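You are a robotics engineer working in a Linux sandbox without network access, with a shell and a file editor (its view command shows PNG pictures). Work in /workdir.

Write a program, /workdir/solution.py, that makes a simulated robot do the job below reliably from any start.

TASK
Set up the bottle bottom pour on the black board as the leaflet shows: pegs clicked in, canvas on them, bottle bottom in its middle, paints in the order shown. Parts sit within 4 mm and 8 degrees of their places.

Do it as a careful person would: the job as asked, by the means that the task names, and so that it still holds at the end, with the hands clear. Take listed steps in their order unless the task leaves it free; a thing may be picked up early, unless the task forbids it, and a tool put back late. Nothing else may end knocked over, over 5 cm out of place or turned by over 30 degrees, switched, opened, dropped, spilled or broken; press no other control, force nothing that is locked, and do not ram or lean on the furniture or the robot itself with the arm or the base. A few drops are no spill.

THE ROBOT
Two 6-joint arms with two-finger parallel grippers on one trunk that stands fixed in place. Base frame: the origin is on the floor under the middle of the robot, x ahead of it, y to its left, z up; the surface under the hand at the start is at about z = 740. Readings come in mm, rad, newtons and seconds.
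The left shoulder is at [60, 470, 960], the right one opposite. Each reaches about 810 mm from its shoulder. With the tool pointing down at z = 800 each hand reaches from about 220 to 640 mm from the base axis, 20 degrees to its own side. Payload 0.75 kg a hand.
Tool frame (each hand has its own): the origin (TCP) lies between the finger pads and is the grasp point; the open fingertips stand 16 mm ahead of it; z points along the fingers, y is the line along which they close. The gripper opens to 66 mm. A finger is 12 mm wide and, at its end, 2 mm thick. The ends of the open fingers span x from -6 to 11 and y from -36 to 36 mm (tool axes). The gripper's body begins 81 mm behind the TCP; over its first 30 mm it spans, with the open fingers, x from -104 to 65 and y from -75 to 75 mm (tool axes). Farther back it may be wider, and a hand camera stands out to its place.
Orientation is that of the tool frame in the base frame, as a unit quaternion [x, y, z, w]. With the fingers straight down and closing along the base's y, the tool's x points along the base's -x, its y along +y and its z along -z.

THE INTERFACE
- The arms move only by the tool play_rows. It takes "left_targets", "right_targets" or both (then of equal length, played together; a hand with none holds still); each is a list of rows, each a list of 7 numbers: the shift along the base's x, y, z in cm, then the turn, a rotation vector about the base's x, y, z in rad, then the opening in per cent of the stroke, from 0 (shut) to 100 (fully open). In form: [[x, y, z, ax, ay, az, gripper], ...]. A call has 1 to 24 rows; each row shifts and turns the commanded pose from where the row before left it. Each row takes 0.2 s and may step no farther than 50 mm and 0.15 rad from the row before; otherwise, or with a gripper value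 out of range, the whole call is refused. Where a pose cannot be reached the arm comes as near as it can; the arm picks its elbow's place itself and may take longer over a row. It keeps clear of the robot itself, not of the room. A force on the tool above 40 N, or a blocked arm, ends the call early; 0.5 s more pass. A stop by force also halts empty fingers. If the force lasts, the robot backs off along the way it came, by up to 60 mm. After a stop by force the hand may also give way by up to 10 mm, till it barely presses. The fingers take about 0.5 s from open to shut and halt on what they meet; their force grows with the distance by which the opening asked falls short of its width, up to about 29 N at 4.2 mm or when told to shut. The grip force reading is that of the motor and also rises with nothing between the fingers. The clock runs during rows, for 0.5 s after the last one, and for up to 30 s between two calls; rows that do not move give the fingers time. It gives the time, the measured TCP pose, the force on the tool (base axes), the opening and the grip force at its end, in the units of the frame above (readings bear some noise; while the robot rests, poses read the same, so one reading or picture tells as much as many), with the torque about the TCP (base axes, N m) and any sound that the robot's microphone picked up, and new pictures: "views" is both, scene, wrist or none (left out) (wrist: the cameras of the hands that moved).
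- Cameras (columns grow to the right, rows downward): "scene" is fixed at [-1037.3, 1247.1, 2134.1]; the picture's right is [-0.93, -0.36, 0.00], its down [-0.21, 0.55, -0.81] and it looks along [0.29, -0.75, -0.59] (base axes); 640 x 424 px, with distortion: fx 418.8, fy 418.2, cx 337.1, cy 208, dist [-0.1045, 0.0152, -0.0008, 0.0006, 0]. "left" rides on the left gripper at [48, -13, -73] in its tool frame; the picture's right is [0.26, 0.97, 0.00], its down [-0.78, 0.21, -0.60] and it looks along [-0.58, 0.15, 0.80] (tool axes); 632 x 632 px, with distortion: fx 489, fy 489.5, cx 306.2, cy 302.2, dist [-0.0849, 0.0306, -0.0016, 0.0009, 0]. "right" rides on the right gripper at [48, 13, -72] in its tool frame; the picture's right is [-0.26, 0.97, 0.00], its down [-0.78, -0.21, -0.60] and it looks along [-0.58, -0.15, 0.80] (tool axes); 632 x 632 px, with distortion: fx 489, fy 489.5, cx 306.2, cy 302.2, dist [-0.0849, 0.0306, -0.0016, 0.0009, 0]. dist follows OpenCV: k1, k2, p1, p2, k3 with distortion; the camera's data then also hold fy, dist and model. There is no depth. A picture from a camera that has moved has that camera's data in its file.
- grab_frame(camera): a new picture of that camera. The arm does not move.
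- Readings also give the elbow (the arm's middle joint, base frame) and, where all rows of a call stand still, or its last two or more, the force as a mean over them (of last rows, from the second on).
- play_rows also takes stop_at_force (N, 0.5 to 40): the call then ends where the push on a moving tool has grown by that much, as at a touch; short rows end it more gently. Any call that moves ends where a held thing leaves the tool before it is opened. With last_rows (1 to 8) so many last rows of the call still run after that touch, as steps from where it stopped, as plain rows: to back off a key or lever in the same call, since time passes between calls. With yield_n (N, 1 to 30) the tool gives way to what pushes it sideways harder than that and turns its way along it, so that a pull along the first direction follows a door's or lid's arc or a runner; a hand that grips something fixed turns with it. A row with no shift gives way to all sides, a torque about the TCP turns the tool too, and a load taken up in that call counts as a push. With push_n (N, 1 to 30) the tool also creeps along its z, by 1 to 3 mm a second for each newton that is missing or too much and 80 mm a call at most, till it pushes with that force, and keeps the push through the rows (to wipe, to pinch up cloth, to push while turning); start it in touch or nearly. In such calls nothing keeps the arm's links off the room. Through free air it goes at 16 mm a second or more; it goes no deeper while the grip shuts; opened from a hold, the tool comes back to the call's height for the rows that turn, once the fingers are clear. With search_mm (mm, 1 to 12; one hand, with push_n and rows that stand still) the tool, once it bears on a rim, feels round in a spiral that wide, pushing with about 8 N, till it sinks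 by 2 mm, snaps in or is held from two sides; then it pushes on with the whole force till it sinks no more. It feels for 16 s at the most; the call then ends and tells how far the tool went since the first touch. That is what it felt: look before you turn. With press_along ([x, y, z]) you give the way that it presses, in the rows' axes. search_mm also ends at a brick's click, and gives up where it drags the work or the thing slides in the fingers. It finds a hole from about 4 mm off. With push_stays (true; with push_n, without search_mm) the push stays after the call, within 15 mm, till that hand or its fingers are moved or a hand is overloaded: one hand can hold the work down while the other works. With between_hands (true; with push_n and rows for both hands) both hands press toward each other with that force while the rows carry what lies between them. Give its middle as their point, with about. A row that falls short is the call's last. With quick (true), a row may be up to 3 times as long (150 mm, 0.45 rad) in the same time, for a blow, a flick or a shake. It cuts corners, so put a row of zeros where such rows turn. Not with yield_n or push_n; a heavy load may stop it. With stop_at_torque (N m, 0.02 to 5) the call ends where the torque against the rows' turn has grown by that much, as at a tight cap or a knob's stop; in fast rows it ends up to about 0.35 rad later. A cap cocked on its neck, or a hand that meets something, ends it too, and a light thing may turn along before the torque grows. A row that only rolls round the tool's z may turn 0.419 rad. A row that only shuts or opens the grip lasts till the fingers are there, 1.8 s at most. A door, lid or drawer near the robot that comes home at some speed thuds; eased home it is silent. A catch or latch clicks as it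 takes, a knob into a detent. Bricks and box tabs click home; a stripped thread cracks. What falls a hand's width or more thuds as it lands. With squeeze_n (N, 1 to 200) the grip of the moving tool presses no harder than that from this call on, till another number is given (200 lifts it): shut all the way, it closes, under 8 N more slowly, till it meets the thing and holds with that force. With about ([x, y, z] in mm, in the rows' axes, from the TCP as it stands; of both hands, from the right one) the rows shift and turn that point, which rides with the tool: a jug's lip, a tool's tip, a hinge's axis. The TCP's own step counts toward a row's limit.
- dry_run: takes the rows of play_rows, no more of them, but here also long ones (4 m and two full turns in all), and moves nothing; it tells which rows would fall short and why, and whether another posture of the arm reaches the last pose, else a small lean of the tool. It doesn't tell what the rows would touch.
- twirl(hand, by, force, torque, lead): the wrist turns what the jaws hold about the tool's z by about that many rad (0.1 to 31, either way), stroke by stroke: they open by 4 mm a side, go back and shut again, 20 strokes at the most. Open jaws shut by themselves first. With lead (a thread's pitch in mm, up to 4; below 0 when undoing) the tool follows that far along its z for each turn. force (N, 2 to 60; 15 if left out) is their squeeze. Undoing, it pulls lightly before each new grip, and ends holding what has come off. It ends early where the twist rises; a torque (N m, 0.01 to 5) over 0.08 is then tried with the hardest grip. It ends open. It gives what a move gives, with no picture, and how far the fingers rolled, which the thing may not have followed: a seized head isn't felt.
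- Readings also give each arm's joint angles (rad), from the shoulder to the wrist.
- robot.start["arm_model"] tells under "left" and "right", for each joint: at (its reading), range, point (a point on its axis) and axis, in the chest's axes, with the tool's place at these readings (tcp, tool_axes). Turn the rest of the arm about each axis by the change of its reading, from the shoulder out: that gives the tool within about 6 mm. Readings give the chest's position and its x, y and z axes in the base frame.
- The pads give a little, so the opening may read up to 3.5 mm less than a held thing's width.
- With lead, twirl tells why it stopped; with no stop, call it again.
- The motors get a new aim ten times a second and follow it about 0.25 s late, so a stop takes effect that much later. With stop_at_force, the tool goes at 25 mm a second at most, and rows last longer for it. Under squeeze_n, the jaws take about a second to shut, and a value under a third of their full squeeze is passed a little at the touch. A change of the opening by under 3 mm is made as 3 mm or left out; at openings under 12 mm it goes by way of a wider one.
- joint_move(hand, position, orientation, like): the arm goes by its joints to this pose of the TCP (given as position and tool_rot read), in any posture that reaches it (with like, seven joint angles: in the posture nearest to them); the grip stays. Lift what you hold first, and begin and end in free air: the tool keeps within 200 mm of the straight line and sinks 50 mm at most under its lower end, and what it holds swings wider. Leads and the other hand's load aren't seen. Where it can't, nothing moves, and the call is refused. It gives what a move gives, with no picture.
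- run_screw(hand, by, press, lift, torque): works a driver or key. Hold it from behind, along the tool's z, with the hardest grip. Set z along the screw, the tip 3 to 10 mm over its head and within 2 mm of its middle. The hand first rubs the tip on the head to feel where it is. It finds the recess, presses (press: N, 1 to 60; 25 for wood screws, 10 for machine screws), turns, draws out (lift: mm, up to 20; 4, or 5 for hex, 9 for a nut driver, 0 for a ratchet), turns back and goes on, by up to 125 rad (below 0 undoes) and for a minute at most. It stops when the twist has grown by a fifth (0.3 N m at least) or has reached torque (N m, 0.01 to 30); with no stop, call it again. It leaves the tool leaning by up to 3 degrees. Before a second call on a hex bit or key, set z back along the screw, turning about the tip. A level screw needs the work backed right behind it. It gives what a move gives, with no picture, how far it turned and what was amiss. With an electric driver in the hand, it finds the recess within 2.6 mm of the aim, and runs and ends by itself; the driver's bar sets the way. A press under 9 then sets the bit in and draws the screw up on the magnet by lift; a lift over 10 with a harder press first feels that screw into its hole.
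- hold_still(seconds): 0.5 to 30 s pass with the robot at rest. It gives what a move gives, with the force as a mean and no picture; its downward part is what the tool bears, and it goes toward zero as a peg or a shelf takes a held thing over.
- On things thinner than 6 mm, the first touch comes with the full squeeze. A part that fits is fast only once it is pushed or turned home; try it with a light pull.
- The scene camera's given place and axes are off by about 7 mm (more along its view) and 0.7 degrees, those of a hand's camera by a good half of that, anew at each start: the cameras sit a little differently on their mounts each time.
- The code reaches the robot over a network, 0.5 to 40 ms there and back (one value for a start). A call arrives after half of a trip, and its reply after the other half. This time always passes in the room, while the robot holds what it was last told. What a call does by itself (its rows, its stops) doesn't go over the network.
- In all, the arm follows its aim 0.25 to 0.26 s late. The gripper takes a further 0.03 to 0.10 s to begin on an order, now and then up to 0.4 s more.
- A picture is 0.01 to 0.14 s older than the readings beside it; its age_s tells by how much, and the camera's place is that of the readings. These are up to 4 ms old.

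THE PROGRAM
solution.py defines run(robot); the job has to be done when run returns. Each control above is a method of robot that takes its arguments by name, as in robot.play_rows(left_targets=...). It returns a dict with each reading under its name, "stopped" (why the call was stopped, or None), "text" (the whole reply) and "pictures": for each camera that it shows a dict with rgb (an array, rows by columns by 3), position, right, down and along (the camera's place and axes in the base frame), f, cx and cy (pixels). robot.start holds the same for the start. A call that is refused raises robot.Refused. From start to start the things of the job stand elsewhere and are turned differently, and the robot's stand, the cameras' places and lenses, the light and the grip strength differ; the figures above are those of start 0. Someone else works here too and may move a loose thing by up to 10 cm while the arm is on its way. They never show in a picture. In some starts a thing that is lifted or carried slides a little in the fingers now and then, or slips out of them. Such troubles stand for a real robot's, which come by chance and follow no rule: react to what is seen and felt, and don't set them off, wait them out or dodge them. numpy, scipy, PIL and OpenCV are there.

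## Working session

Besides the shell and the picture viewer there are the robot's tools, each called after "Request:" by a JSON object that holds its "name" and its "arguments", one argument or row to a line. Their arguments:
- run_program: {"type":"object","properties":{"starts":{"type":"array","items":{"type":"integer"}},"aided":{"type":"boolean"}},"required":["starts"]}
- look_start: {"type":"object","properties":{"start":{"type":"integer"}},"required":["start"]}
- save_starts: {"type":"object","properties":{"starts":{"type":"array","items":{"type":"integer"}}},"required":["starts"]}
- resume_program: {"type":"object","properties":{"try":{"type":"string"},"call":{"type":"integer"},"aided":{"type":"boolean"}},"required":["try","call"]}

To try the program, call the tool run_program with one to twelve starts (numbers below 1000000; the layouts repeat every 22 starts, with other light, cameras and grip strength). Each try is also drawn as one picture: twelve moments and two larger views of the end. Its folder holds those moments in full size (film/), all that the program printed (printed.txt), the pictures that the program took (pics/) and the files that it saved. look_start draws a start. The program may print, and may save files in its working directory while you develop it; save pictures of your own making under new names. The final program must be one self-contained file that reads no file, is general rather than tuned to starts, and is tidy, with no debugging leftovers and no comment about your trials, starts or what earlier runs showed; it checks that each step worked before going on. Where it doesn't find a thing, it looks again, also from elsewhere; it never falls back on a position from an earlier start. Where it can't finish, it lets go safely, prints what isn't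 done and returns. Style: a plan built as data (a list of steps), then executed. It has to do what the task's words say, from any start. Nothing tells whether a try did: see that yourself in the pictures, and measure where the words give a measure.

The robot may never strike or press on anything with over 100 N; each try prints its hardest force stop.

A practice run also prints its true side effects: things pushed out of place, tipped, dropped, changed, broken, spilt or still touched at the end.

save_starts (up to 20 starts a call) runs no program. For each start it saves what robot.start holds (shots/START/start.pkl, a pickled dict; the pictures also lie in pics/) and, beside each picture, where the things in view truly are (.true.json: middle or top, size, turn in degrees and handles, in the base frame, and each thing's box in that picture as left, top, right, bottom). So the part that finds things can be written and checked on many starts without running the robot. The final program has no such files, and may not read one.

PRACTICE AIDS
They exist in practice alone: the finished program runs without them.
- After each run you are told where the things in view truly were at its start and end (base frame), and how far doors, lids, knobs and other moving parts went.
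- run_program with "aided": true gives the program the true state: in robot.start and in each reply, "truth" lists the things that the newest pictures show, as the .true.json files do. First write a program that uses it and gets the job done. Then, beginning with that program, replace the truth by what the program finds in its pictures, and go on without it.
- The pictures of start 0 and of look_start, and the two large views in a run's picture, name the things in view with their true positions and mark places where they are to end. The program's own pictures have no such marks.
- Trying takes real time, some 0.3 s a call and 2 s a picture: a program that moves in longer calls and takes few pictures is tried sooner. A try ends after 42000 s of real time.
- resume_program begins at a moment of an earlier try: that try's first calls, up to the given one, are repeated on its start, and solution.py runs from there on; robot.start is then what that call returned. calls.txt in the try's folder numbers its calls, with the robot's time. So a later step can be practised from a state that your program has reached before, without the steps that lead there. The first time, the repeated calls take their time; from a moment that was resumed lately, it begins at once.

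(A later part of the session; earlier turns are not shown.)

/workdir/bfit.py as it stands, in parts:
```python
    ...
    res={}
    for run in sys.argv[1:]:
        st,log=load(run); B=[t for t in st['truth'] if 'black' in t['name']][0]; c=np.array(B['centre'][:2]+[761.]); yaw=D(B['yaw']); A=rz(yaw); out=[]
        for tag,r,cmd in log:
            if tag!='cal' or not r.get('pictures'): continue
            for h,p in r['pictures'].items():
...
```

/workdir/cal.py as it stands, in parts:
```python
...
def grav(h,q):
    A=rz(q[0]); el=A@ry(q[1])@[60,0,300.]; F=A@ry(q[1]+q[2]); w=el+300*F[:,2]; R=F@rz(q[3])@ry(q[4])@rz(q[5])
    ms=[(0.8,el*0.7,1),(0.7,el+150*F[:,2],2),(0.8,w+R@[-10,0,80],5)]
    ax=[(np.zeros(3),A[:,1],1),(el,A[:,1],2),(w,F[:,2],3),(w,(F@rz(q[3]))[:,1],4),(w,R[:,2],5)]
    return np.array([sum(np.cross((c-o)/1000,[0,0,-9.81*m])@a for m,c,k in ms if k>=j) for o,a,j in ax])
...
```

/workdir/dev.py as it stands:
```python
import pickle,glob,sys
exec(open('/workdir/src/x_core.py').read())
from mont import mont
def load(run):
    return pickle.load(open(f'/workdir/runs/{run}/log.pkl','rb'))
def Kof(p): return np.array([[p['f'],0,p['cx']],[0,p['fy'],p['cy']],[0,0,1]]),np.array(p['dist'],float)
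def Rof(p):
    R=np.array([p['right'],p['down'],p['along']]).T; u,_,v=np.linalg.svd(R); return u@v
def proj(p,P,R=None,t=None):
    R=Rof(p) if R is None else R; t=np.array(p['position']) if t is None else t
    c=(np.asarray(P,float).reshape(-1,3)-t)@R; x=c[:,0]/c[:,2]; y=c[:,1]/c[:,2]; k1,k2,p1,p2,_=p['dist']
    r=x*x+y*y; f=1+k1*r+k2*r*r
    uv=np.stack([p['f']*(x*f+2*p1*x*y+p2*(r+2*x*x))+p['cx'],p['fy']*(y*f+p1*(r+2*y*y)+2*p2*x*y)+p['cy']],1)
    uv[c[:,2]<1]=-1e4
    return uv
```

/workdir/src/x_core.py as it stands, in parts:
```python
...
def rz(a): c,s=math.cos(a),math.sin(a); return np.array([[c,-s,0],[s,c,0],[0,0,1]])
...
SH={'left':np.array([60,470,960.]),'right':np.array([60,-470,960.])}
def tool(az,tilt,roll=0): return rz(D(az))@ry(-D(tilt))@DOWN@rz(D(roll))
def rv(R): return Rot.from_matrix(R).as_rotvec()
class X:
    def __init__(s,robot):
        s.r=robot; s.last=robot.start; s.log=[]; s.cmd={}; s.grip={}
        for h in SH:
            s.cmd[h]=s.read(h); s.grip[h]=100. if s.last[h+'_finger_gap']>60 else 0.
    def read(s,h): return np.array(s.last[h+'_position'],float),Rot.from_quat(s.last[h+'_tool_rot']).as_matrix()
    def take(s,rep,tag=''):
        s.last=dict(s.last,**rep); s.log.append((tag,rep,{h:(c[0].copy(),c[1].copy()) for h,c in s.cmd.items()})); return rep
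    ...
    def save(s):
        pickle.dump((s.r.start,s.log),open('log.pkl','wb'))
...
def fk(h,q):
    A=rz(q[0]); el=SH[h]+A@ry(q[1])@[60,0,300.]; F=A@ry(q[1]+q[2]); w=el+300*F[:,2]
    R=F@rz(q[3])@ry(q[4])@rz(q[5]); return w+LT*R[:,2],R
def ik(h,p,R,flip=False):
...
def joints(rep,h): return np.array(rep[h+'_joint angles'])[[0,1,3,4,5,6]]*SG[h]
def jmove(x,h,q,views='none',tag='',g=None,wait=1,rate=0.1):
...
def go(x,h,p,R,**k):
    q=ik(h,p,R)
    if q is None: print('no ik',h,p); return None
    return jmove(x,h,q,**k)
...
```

View /workdir/v/a.png

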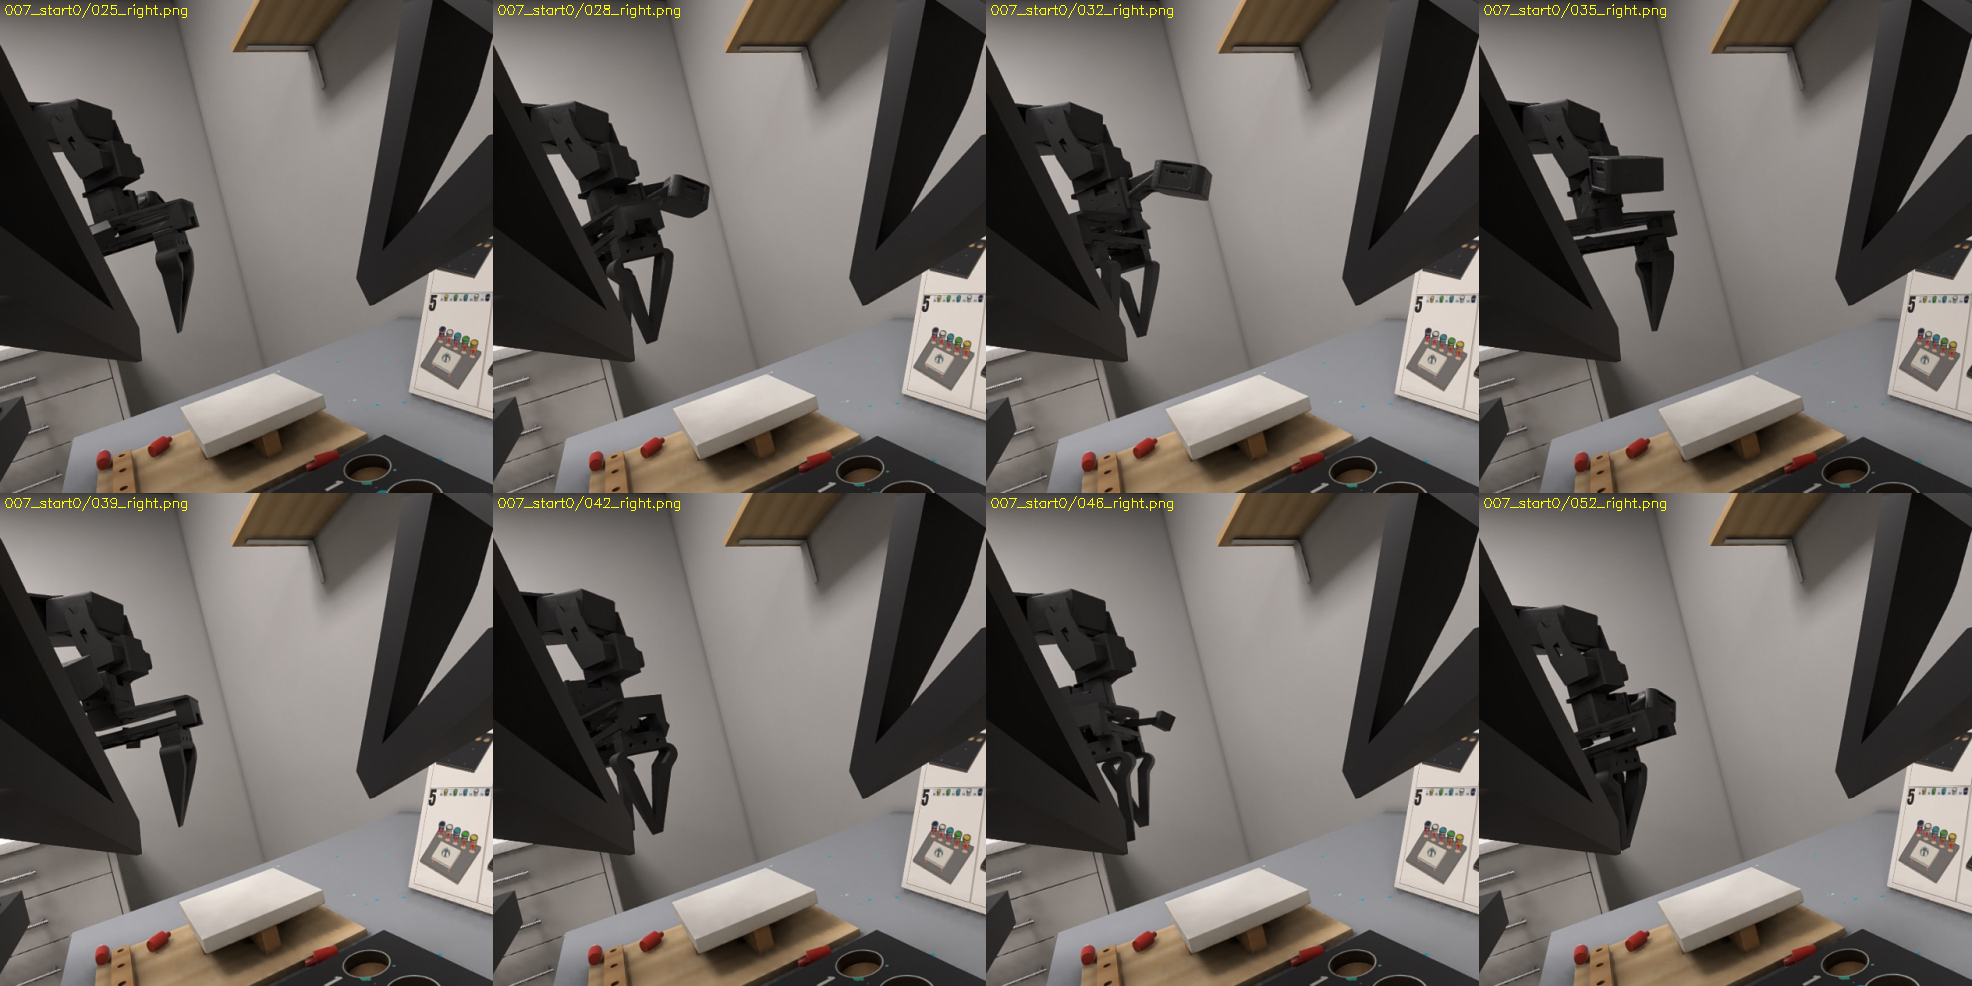

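View /workdir/v/b.png

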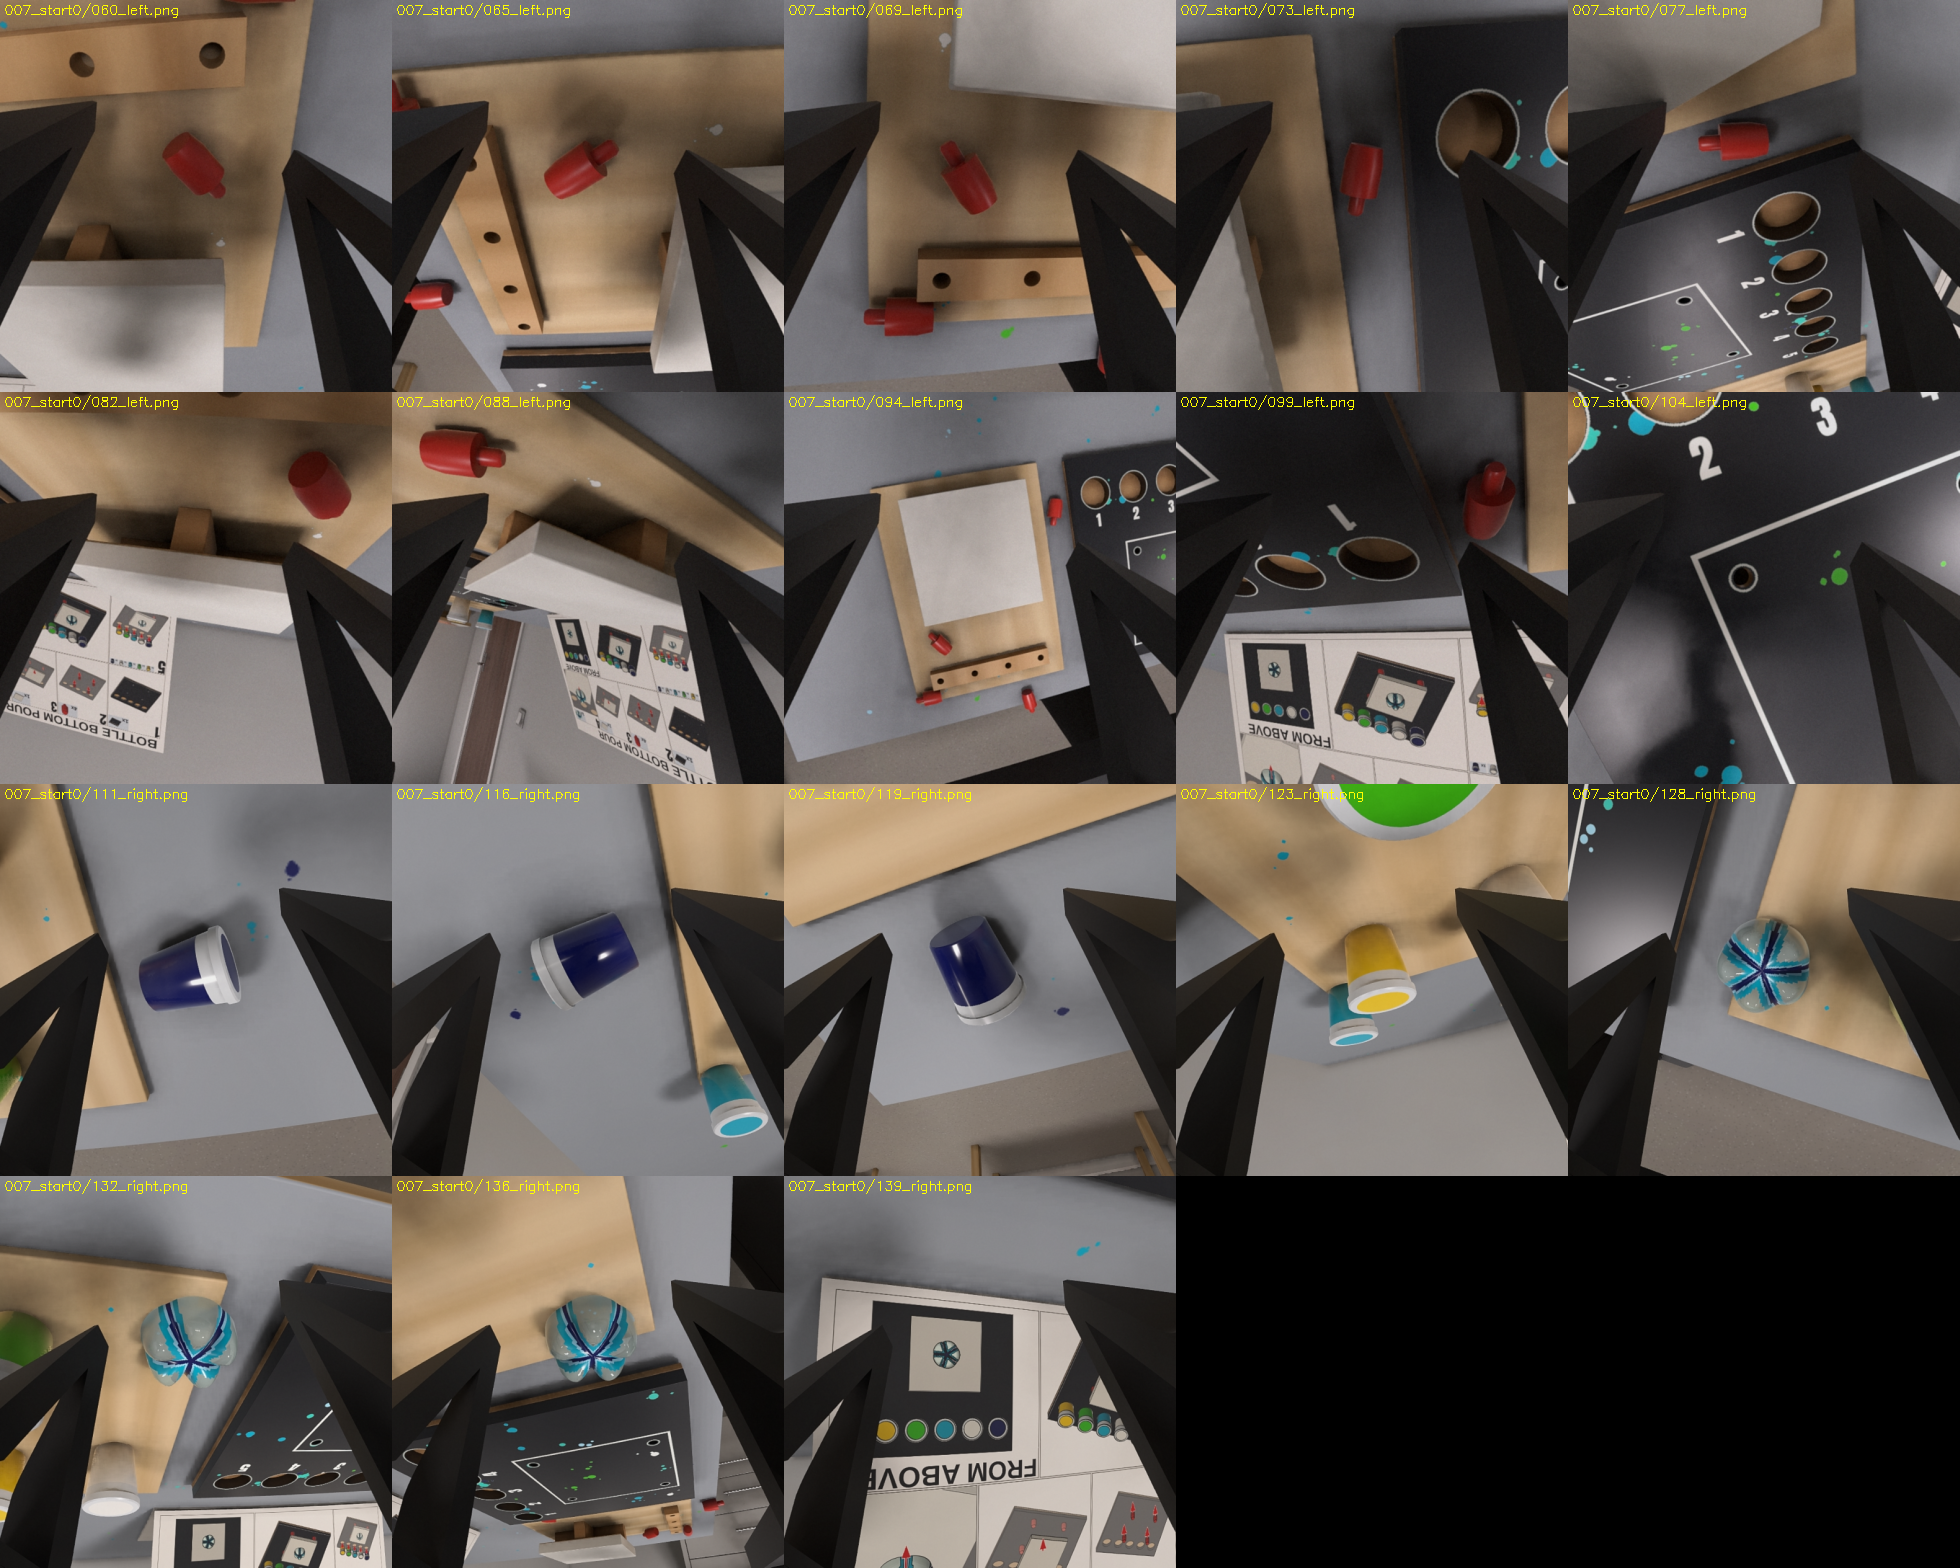

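```bash
cd /workdir; cat > cal2.py <<'E'
from bfit import *
from cal import grav
E
sed -i 's/^for run in sys.argv\[1:\]:/for run in (sys.argv[1:] if __name__=="__main__" else []):/' cal.py
cat >> cal2.py <<'E'
def nominal(F):
    return np.mean([f['rot'].T@(f['p']['position']-f['pos']) for f in F],0), Rot.from_matrix([f['rot'].T@Rof(f['p']) for f in F]).mean().as_matrix()
def qfrom(h,p,R,q0):
    s=least_squares(lambda q:np.r_[fk(h,q)[0]-p,200*rv(fk(h,q)[1]@R.T)],q0); return s.x
def tp(h,q,x):
    q=q+x[:6]/100; q[1:]+=x[18:23]/100*grav(h,q); p,R=fk(h,q); Bm=Rot.from_rotvec(x[12:15]/100).as_matrix()
    return SH[h]+Bm@(p-SH[h])+x[15:18],Bm@R
def camp(h,q,x,tc,Rc):
    p,R=tp(h,q,x); return p+R@(tc+x[6:9]),R@Rot.from_rotvec(x[9:12]/100).as_matrix()@Rc
SIG=np.array([3]*6+[4]*3+[.5]*3+[1]*3+[6]*3+[.3]*5)
if __name__=='__main__':
 for run in ('006_start0','006_start12','006_start16'):
  F=pickle.load(open(f'runs/{run}/fits.pkl','rb')); out={}
  for h in SH:
    S=[f for f in F if f['h']==h]; tc,Rc=nominal(S)
    print(h,'nominal',tc,np.std([f['rot'].T@(f['p']['position']-f['pos']) for f in S],0),np.degrees(Rot.from_matrix(Rc).as_euler('XYZ')),np.degrees(Rot.from_matrix(Rc).as_euler('ZYZ')))
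    for mode in ('q','pose','cam'):
        for f in S:
            if mode=='q': f['qq']=f['q']
            elif mode=='pose': f['qq']=qfrom(h,f['pos'],f['rot'],f['q'])
            else: R=Rof(f['p'])@Rc.T; f['qq']=qfrom(h,f['p']['position']-R@tc,R,f['q'])
        def res(x):
            o=[]
            for f in S:
                A=rz(f['yaw']); t,R=camp(h,f['qq'],x,tc,Rc); o.append(np.r_[(A@f['t']+f['c']-t),rv(A@f['R']@R.T)*200])
            return np.r_[np.ravel(o),x*0.25/SIG]
        s=least_squares(res,np.zeros(23),loss='soft_l1'); r=s.fun[:-23].reshape(-1,6)
        print('  ',mode,'rms pos',r[:,:3].std(0),'rot deg',np.degrees(r[:,3:].std(0)/200),'dq',np.std([f['qq']-f['q'] for f in S],0)*1e3)
    out[h]=(s.x,tc,Rc); print('    ',s.x)
  pickle.dump(out,open(f'runs/{run}/cal.pkl','wb'))
E
python3 cal2.py
```

```text
left nominal [ 48.01 -12.77 -72.17] [0.42 0.5  0.16] [-10.81 -35.23  71.67] [165.13  36.64 -90.02]
   q rms pos [0.25 0.34 0.46] rot deg [0.1  0.08 0.05] dq [0. 0. 0. 0. 0. 0.]
   pose rms pos [0.18 0.27 0.36] rot deg [0.08 0.06 0.05] dq [0.66 2.07 4.04 1.34 2.72 1.6 ]
   cam rms pos [0.2  0.26 0.33] rot deg [0.07 0.06 0.02] dq [ 0.78  5.56 11.1   1.57  5.64  2.3 ]
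     [-0.56  0.11  1.03  1.15 -2.55 -1.38  0.38 -1.83 -1.47 -0.41 -0.31 -0.02 -0.29 -0.46 -0.06  0.08  0.91 -1.13  0.06 -0.23 -0.    0.03  0.07]
right nominal [ 47.78  12.61 -71.1 ] [0.35 0.34 0.18] [ 10.78 -35.22 108.25] [-165.16   36.62  -90.03]
   q rms pos [0.34 0.36 0.33] rot deg [0.06 0.06 0.07] dq [0. 0. 0. 0. 0. 0.]
   pose rms pos [0.28 0.24 0.22] rot deg [0.05 0.05 0.06] dq [0.64 1.54 2.56 1.46 1.96 1.4 ]
   cam rms pos [0.25 0.23 0.24] rot deg [0.05 0.05 0.05] dq [0.66 1.43 2.47 1.15 1.21 0.98]
     [-1.47  0.57  0.01  4.43 -2.97  1.85  4.18  0.76 -9.07 -0.55  0.46  0.05  0.23 -0.33 -0.16 -4.07 -2.01  1.63 -0.03  0.04  0.17  0.12  0.  ]
left nominal [ 48.58 -12.81 -72.36] [0.58 0.61 0.22] [-10.8  -35.21  71.62] [165.13  36.62 -90.07]
   q rms pos [0.3  0.25 0.27] rot deg [0.06 0.06 0.06] dq [0. 0. 0. 0. 0. 0.]
   pose rms pos [0.22 0.2  0.2 ] rot deg [0.05 0.05 0.04] dq [0.66 0.86 1.17 1.5  1.3  1.63]
   cam rms pos [0.21 0.2  0.17] rot deg [0.05 0.04 0.02] dq [0.62 1.36 1.85 1.01 0.85 0.76]
     [ 0.21  0.71 -0.33 -0.8  -0.67 -3.54 -0.33  4.91  5.91  0.02 -0.43 -0.13 -0.28 -0.35  0.02 -0.85 -0.2  -1.14  0.02 -0.11 -0.23 -0.13  0.07]
right nominal [ 48.02  12.83 -71.94] [0.56 0.43 0.26] [ 10.79 -35.26 108.21] [-165.17   36.67  -90.05]
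   q rms pos [0.31 0.29 0.46] rot deg [0.07 0.06 0.06] dq [0. 0. 0. 0. 0. 0.]
   pose rms pos [0.2  0.22 0.24] rot deg [0.07 0.05 0.06] dq [0.77 0.82 1.48 1.27 1.17 1.28]
   cam rms pos [0.22 0.29 0.25] rot deg [0.05 0.04 0.03] dq [0.95 1.1  2.39 1.5  2.17 1.88]
     [-1.2   1.47 -0.79  4.19 -4.04  0.76  1.58  4.94 -7.38 -0.31 -0.27 -0.01  0.37 -0.83 -0.13 -6.98 -2.28  1.94 -0.02  0.12  0.24 -0.01 -0.01]
left nominal [ 48.34 -12.65 -72.14] [0.38 0.56 0.24] [-10.8  -35.22  71.72] [165.14  36.63 -89.99]
   q rms pos [0.38 0.36 0.4 ] rot deg [0.08 0.07 0.06] dq [0. 0. 0. 0. 0. 0.]
   pose rms pos [0.33 0.3  0.27] rot deg [0.07 0.06 0.06] dq [0.78 1.27 2.48 2.42 2.42 2.35]
   cam rms pos [0.35 0.33 0.25] rot deg [0.05 0.05 0.06] dq [0.65 0.81 1.6  0.86 1.33 0.79]
     [  1.35  -0.43  -0.72  -5.79  -4.1    7.7   -2.71  -4.52  -3.37   0.26  -0.16   0.22  -0.23   0.85   0.15 -10.12   5.49   1.33  -0.03   0.1   -0.08  -0.12
  -0.1 ]
right nominal [ 48.16  12.66 -72.01] [0.37 0.43 0.22] [ 10.78 -35.24 108.23] [-165.18   36.65  -90.03]
   q rms pos [0.4  0.27 0.28] rot deg [0.05 0.07 0.06] dq [0. 0. 0. 0. 0. 0.]
   pose rms pos [0.29 0.27 0.22] rot deg [0.06 0.06 0.05] dq [0.74 1.   1.29 1.86 1.26 1.72]
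   cam rms pos [0.28 0.23 0.21] rot deg [0.04 0.05 0.03] dq [0.94 1.09 1.73 1.19 1.24 1.46]
     [-0.87 -0.44 -0.71  0.9  -0.5  -2.84 -1.31 -2.07  4.17 -0.17  0.77 -0.06  0.03  0.39 -0.1  -6.84  2.67 -1.22  0.02  0.04 -0.21 -0.07  0.03]
```

```bash
cd /workdir; cat > fing.py <<'E'
from cal2 import *
from scipy.ndimage import map_coordinates
TC={'left':np.array([48.2,-12.7,-72.]),'right':np.array([48.2,12.7,-72.])}
RC={h:Rot.from_euler('ZYZ',[s*165.15,36.64,-90],degrees=True).as_matrix() for h,s in (('left',1),('right',-1))}
st,log=load('007_start0'); P0=st['pictures']['left']
data=[]; keys=[]; X0=[]
for run in ('006_start0','006_start12','006_start16'):
    cal=pickle.load(open(f'runs/{run}/cal.pkl','rb'))
    for h in SH:
        x,tc,Rc=cal[h]; keys.append((run,h)); X0.append((tc+x[6:9],Rot.from_rotvec(x[9:12]/100).as_matrix()@Rc))
        data.append((len(keys)-1,66.,np.load(f'v/max_{run}_{h}.npy').astype(np.float32)))
for t,r,c in log:
    if t=='open':
        for h,p in r['pictures'].items(): data.append((keys.index(('006_start0',h)),r[h+'_finger_gap'],p['rgb'].max(2).astype(np.float32)))
print([d[1] for d in data])
def pose(k,m): A=Rot.from_rotvec(m[3:]/100).as_matrix(); return A@X0[k][1],A@X0[k][0]+m[:3]
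def segs(g,gap,s):
    A,B,C,E,F=[(v+[0,(gap-66)/2*g[15],0])*[1,s,1] for v in g[:15].reshape(5,3)]
    return [(A,E),(B,C),(C,F)]
g=np.array([8,35,16,8,33,16,-4,33,16,30,50,-40,-12,36,-40,1.]); M=np.zeros((6,6))
def edges(k,gap,im,g,M,span):
    R,t=pose(k,M[k]); out=[]
    for s in (1,-1):
        cen=proj(P0,np.array([2,33+(gap-66)/2+1,0])*[1,s,1],R,t)[0]
        for e,(a,b) in enumerate(segs(g,gap,s)):
            ts=np.linspace(.2,.8,8) if e==1 else np.linspace(.06,.9,24)
            uv=proj(P0,a+ts[:,None]*(b-a),R,t); d=proj(P0,a+(ts[:,None]+.01)*(b-a),R,t)-uv; n=d[:,::-1]*[1,-1]/np.linalg.norm(d,axis=1)[:,None]
            if (uv[0]-cen)@n[0]<0: n=-n
            o=np.arange(-span,span+.1,.5)
            for u,nn in zip(uv,n):
                q=u+o[:,None]*nn
                if q.min()<1 or q.max()>630: continue
                I=map_coordinates(im,q.T[::-1],order=1); gr=I[4:]-I[:-4]; gr=gr*(I[:-4]<100); j=gr.argmax()
                if gr[j]<25: continue
                w=np.clip(gr-gr[j]*.5,0,None)*(abs(np.arange(len(gr))-j)<6); out.append((s,e,*(u+nn*(w*o[2:-2]).sum()/w.sum())))
    return np.array(out)
def und(uv): K,d=Kof(P0); return np.c_[cv2.undistortPoints(uv.reshape(-1,1,2).copy(),K,d).reshape(-1,2),np.ones(len(uv))]
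for it,span in enumerate((60,40,25,15,8,5,4)):
    use=data[:6] if it<3 else data
    Ed=[edges(k,gap,im,g,M,span) for k,gap,im in use]; U=[und(e[:,2:]) for e in Ed]
    def res(x):
        g=x[:16]; M=x[16:].reshape(6,6); o=[]
        for (k,gap,im),e,u in zip(use,Ed,U):
            R,t=pose(k,M[k])
            for s in (1,-1):
                for j,(a,b) in enumerate(segs(g,gap,s)):
                    n=np.cross((a-t)@R,(b-t)@R); n/=np.linalg.norm(n[:2]); o.append(u[(e[:,0]==s)&(e[:,1]==j)]@n*489)
        pri=[(M/[.5,.5,6,.08,.08,.8]).ravel(),(g[[2,5,8]]-16)*[30,3,3],(g[[11,14]]+40)*10,[g[0]-g[3],(g[1]-g[4]-2)*.5,(g[15]-1)*100]]
        return np.concatenate(o+pri)
    s=least_squares(res,np.r_[g,M.ravel()],loss='soft_l1',f_scale=1); g=s.x[:16]; M=s.x[16:].reshape(6,6)
    print(span,np.median(abs(s.fun)),np.percentile(abs(s.fun),90),g)
print(M)
ims=[]
for k,gap,im in data[:2]+data[6:11:2]+data[13:14]:
    v=cv2.cvtColor(im.astype(np.uint8),cv2.COLOR_GRAY2BGR); R,t=pose(k,M[k])
    for s in (1,-1):
        for a,b in segs(g,gap,s): cv2.polylines(v,[proj(P0,a+np.linspace(0,.9,20)[:,None]*(b-a),R,t).round().astype(np.int32)],False,(0,0,255))
    cv2.circle(v,proj(P0,[0,0,0],R,t)[0].astype(int),3,(0,255,0)); ims.append(v)
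cv2.imwrite('v/a.png',cv2.resize(np.vstack([np.hstack(ims[:3]),np.hstack(ims[3:])]),None,fx=.7,fy=.7,interpolation=cv2.INTER_AREA))
pickle.dump((g,M,keys),open('v/fing.pkl','wb'))
E
python3 fing.py
```

```text
[66.0, 66.0, 66.0, 66.0, 66.0, 66.0, 66.1, 50.1, 33.0, 16.0, 0.0, 65.8, 66.1, 50.1, 33.0, 17.1, 0.0, 66.1]
60 0.16160258842640304 0.5157410226936392 [  7.87  35.65  16.     7.82  32.91  16.17  -1.51  32.8   15.82  19.87  57.85 -40.   -20.95  38.04 -40.     1.  ]
40 0.1662255560843554 0.4850087852510752 [  7.96  35.53  16.     7.93  32.9   16.14  -1.39  32.73  15.85  19.64  58.62 -40.   -20.77  37.94 -40.     1.  ]
25 0.1423608277448034 0.45157614999849305 [  7.98  35.37  16.     7.97  32.94  16.08  -1.47  32.78  15.92  19.52  58.82 -40.   -20.94  38.04 -40.     1.  ]
15 0.2044549966468107 1.6506485221938132 [  8.35  33.94  16.     8.29  33.02  16.19  -1.65  32.86  15.84  19.93  57.6  -40.   -21.22  38.22 -40.     1.  ]
8 0.1753812609750907 1.1659153841896261 [  8.37  33.87  16.     8.34  33.01  16.14  -1.65  32.86  15.88  19.93  57.61 -40.   -21.18  38.19 -40.     1.  ]
5 0.17786691932704646 1.0711496228797648 [  8.39  33.84  16.     8.34  33.02  16.19  -1.61  32.84  15.84  19.92  57.67 -40.   -21.19  38.2  -40.     1.  ]
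4 0.17728774461031305 1.0742354324590615 [  8.41  33.83  16.     8.35  33.02  16.19  -1.61  32.83  15.83  19.91  57.71 -40.   -21.25  38.22 -40.     1.  ]
[[-0.13  0.13  0.62 -0.02  0.03  0.13]
 [-0.02 -0.02 -1.68 -0.06 -0.   -0.39]
 [-0.64  0.12  1.06 -0.05  0.01  0.42]
 [ 0.26 -0.21 -0.87  0.01 -0.    0.16]
 [ 0.32 -0.48 -1.72 -0.01 -0.01 -0.23]
 [ 0.04  0.11 -0.05  0.02 -0.01  0.35]]
```

View /workdir/v/a.png

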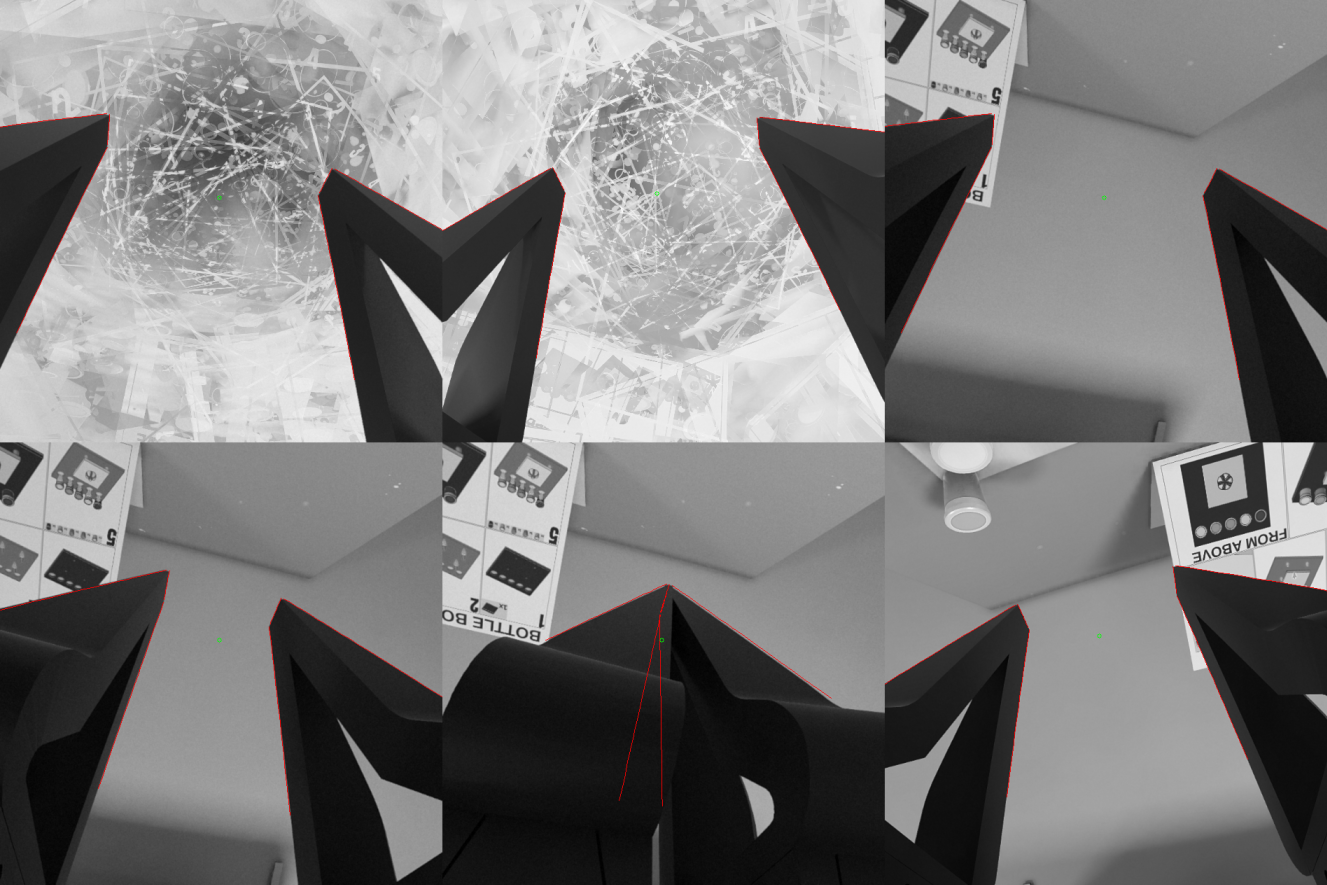

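```bash
cd /workdir
cat > tc.py <<'E'
from cal2 import *
CAL=pickle.load(open('runs/006_start0/cal.pkl','rb'))
def truecam(h,p,q):
    x,tc,Rc=CAL[h]; R=Rof(p)@Rc.T; qq=qfrom(h,p['position']-R@tc,R,q); t,R=camp(h,qq,x,tc,Rc); return R,t
def shots(run,tag):
    st,log=load(run); out=[]
    for i,(t,r,c) in enumerate(log):
        if t==tag:
            for h,p in r['pictures'].items():
                rr=r if 'time' in r else log[i+1][1]
                out.append((h,p,*truecam(h,p,joints(rr,h)),rr))
    return out
def ortho(p,R,t,o,ex,ey,w,hh,res,grid=5):
    g=np.mgrid[hh:-hh:-res,-w:w:res]; P=np.array(o,float)+g[1][...,None]*np.array(ex,float)+g[0][...,None]*np.array(ey,float)
    uv=proj(p,P,R,t).reshape(*g[0].shape,2).astype(np.float32); im=cv2.remap(p['rgb'][...,::-1].copy(),uv[...,0],uv[...,1],cv2.INTER_CUBIC)
    for a in np.arange(-(w//grid)*grid,w,grid):
        for b in np.arange(-(hh//grid)*grid,hh,grid): cv2.circle(im,(int((a+w)/res),int((hh-b)/res)),3 if a==0 and b==0 else 1,(0,255,0) if a==0 or b==0 else (255,255,0),-1)
    return im
E
python3 - <<'E'
from tc import *
ims=[]
S=shots('007_start0','peg')
for k,o in ((1,[385,316,758.5]),(2,[385,316,758.5]),(4,[522,125,749.5])):
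    h,p,R,t,r=S[k]; ims.append(ortho(p,R,t,o,[1,0,0],[0,1,0],30,30,0.1))
a=np.hstack(ims); ims=[]
S=shots('007_start0','pot')
h,p,R,t,r=S[0]; ims.append(ortho(p,R,t,[395,-517,760],[1,0,0],[0,1,0],45,45,0.15))
h,p,R,t,r=S[3]; ims.append(ortho(p,R,t,[499,-393,775],[0,-1,0],[0,0,1],45,45,0.15))
S=shots('007_start0','dome')
h,p,R,t,r=S[0]; ims.append(ortho(p,R,t,[338,-253,762],[0,-1,0],[1,0,0],45,45,0.15))
cv2.imwrite('v/a.png',np.vstack([a,np.hstack(ims)]))
E
```

```text
(no output)
```

View /workdir/v/a.png

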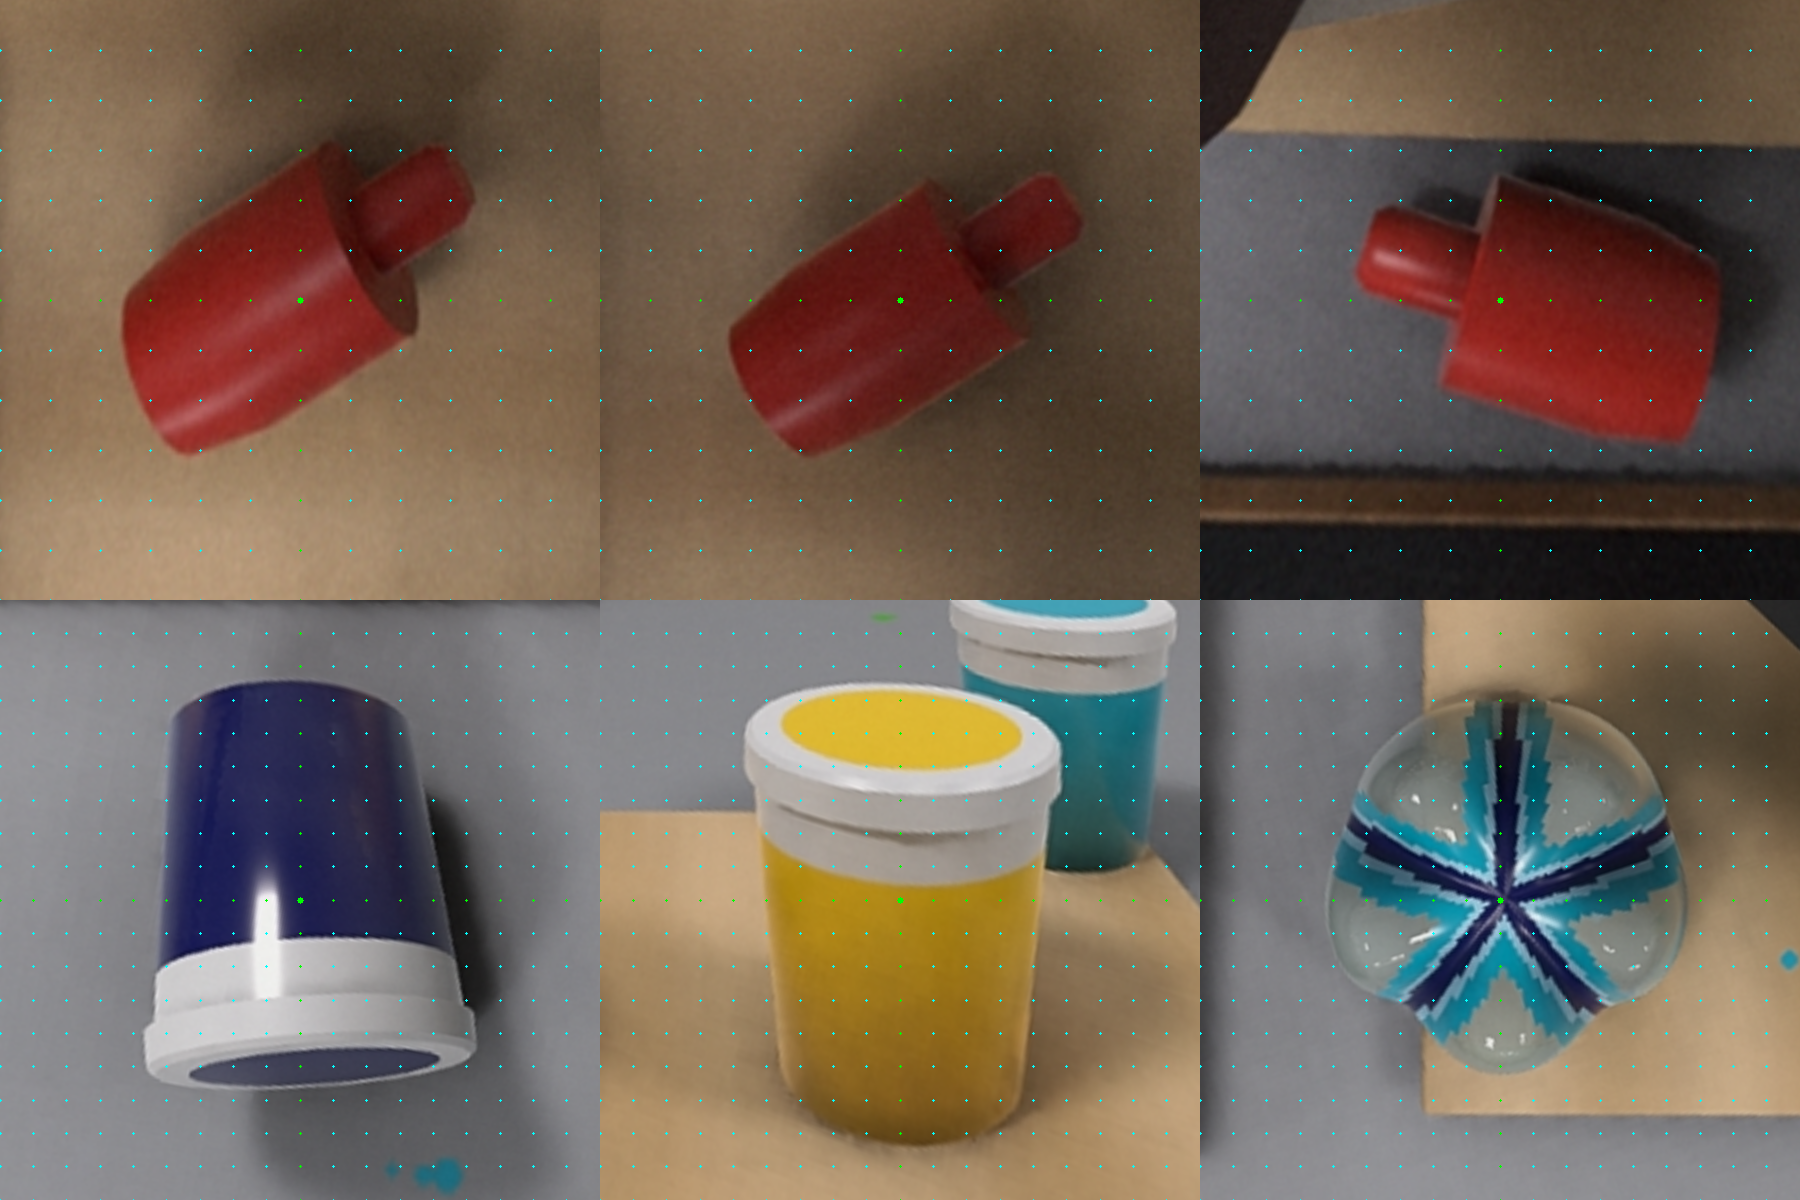

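```bash
cd /workdir; cat > fr.py <<'E'
from cal2 import *
import matplotlib; matplotlib.use('Agg'); import matplotlib.pyplot as plt
fig,ax=plt.subplots(3,6,figsize=(19,9))
for row,runs in enumerate((['006_start0','007_start0'],['006_start12'],['006_start16'])):
  for run in runs:
    st,log=load(run)
    for h,mk in (('left','o'),('right','x')):
        prev=joints(st,h); 
        for t,r,c in log:
            if 'time' not in r: continue
            q=joints(r,h); qc=ik(h,*c[h]); d=q-prev; prev=q
            if qc is None or t not in('cal','peg','pot','dome','canvas') or h not in r.get('pictures',{}): continue
            g=np.r_[q[0],grav(h,q)]
            for j in range(6):
                if abs(d[j])>0.03 and abs(q[j]-qc[j])<.08: ax[row,j].plot(g[j],(q[j]-qc[j])*1e3,mk,color='r' if d[j]>0 else 'b',ms=4)
plt.tight_layout(); plt.savefig('v/a.png',dpi=90)
E
python3 fr.py
```

```text
Traceback (most recent call last):
  File "/workdir/fr.py", line 2, in <module>
    import matplotlib; matplotlib.use('Agg'); import matplotlib.pyplot as plt
    ^^^^^^^^^^^^^^^^^
ModuleNotFoundError: No module named 'matplotlib'
```

View /workdir/v/a.png

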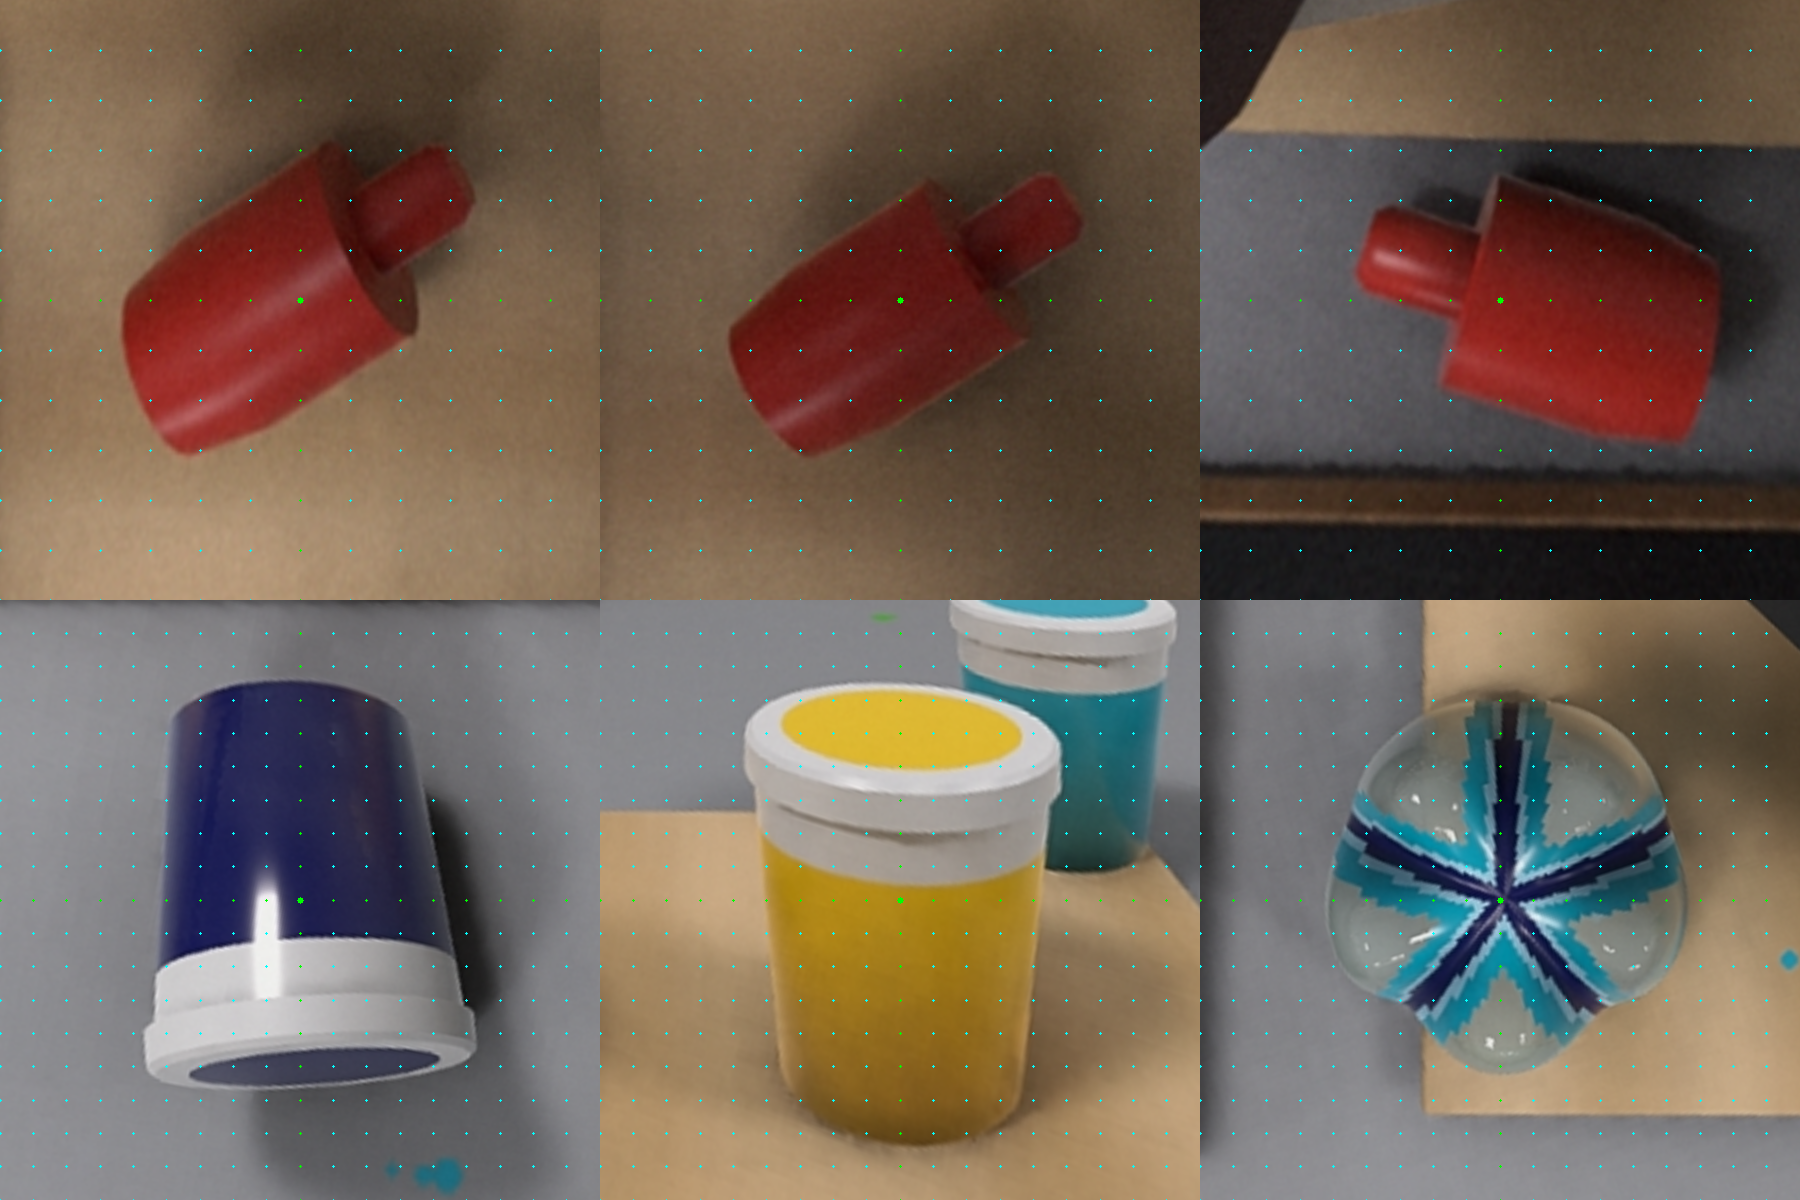

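```bash
cd /workdir; cat > src/e5.py <<'E'
def run(robot):
    x=X(robot); rng=np.random.default_rng(2)
    go(x,'right',[330,-400,1050],tool(0,10))
    h='left'
    for p,R in (([380,250,900],tool(-30,5)),([470,30,860],tool(-45,40,170)),([300,400,900],tool(-10,0,60))):
        go(x,h,p,R); q0=ik(h,p,R)
        r=x.take(robot.joint_move(hand=h,position=[float(v) for v in p],orientation=[float(v) for v in Rot.from_matrix(R).as_quat()]),'jm')
        print('jm',(joints(r,h)-q0)*1e3)
        r=jmove(x,h,q0,tag='z'); print('  zero',(joints(r,h)-q0)*1e3)
        q=q0.copy()
        for d,n in ((0.004,14),(-0.004,24),(0.012,8)):
            out=[]
            for k in range(n):
                q=q+d*np.array([1,1,-1,1,1,1]); r=jmove(x,h,q,tag='s',wait=2); out.append((joints(r,h)-q)*1e3)
            print(d); print(np.array(out).T.round().astype(int))
    x.save()
E
cat src/x_core.py src/e5.py > solution.py
```

```text
(no output)
```

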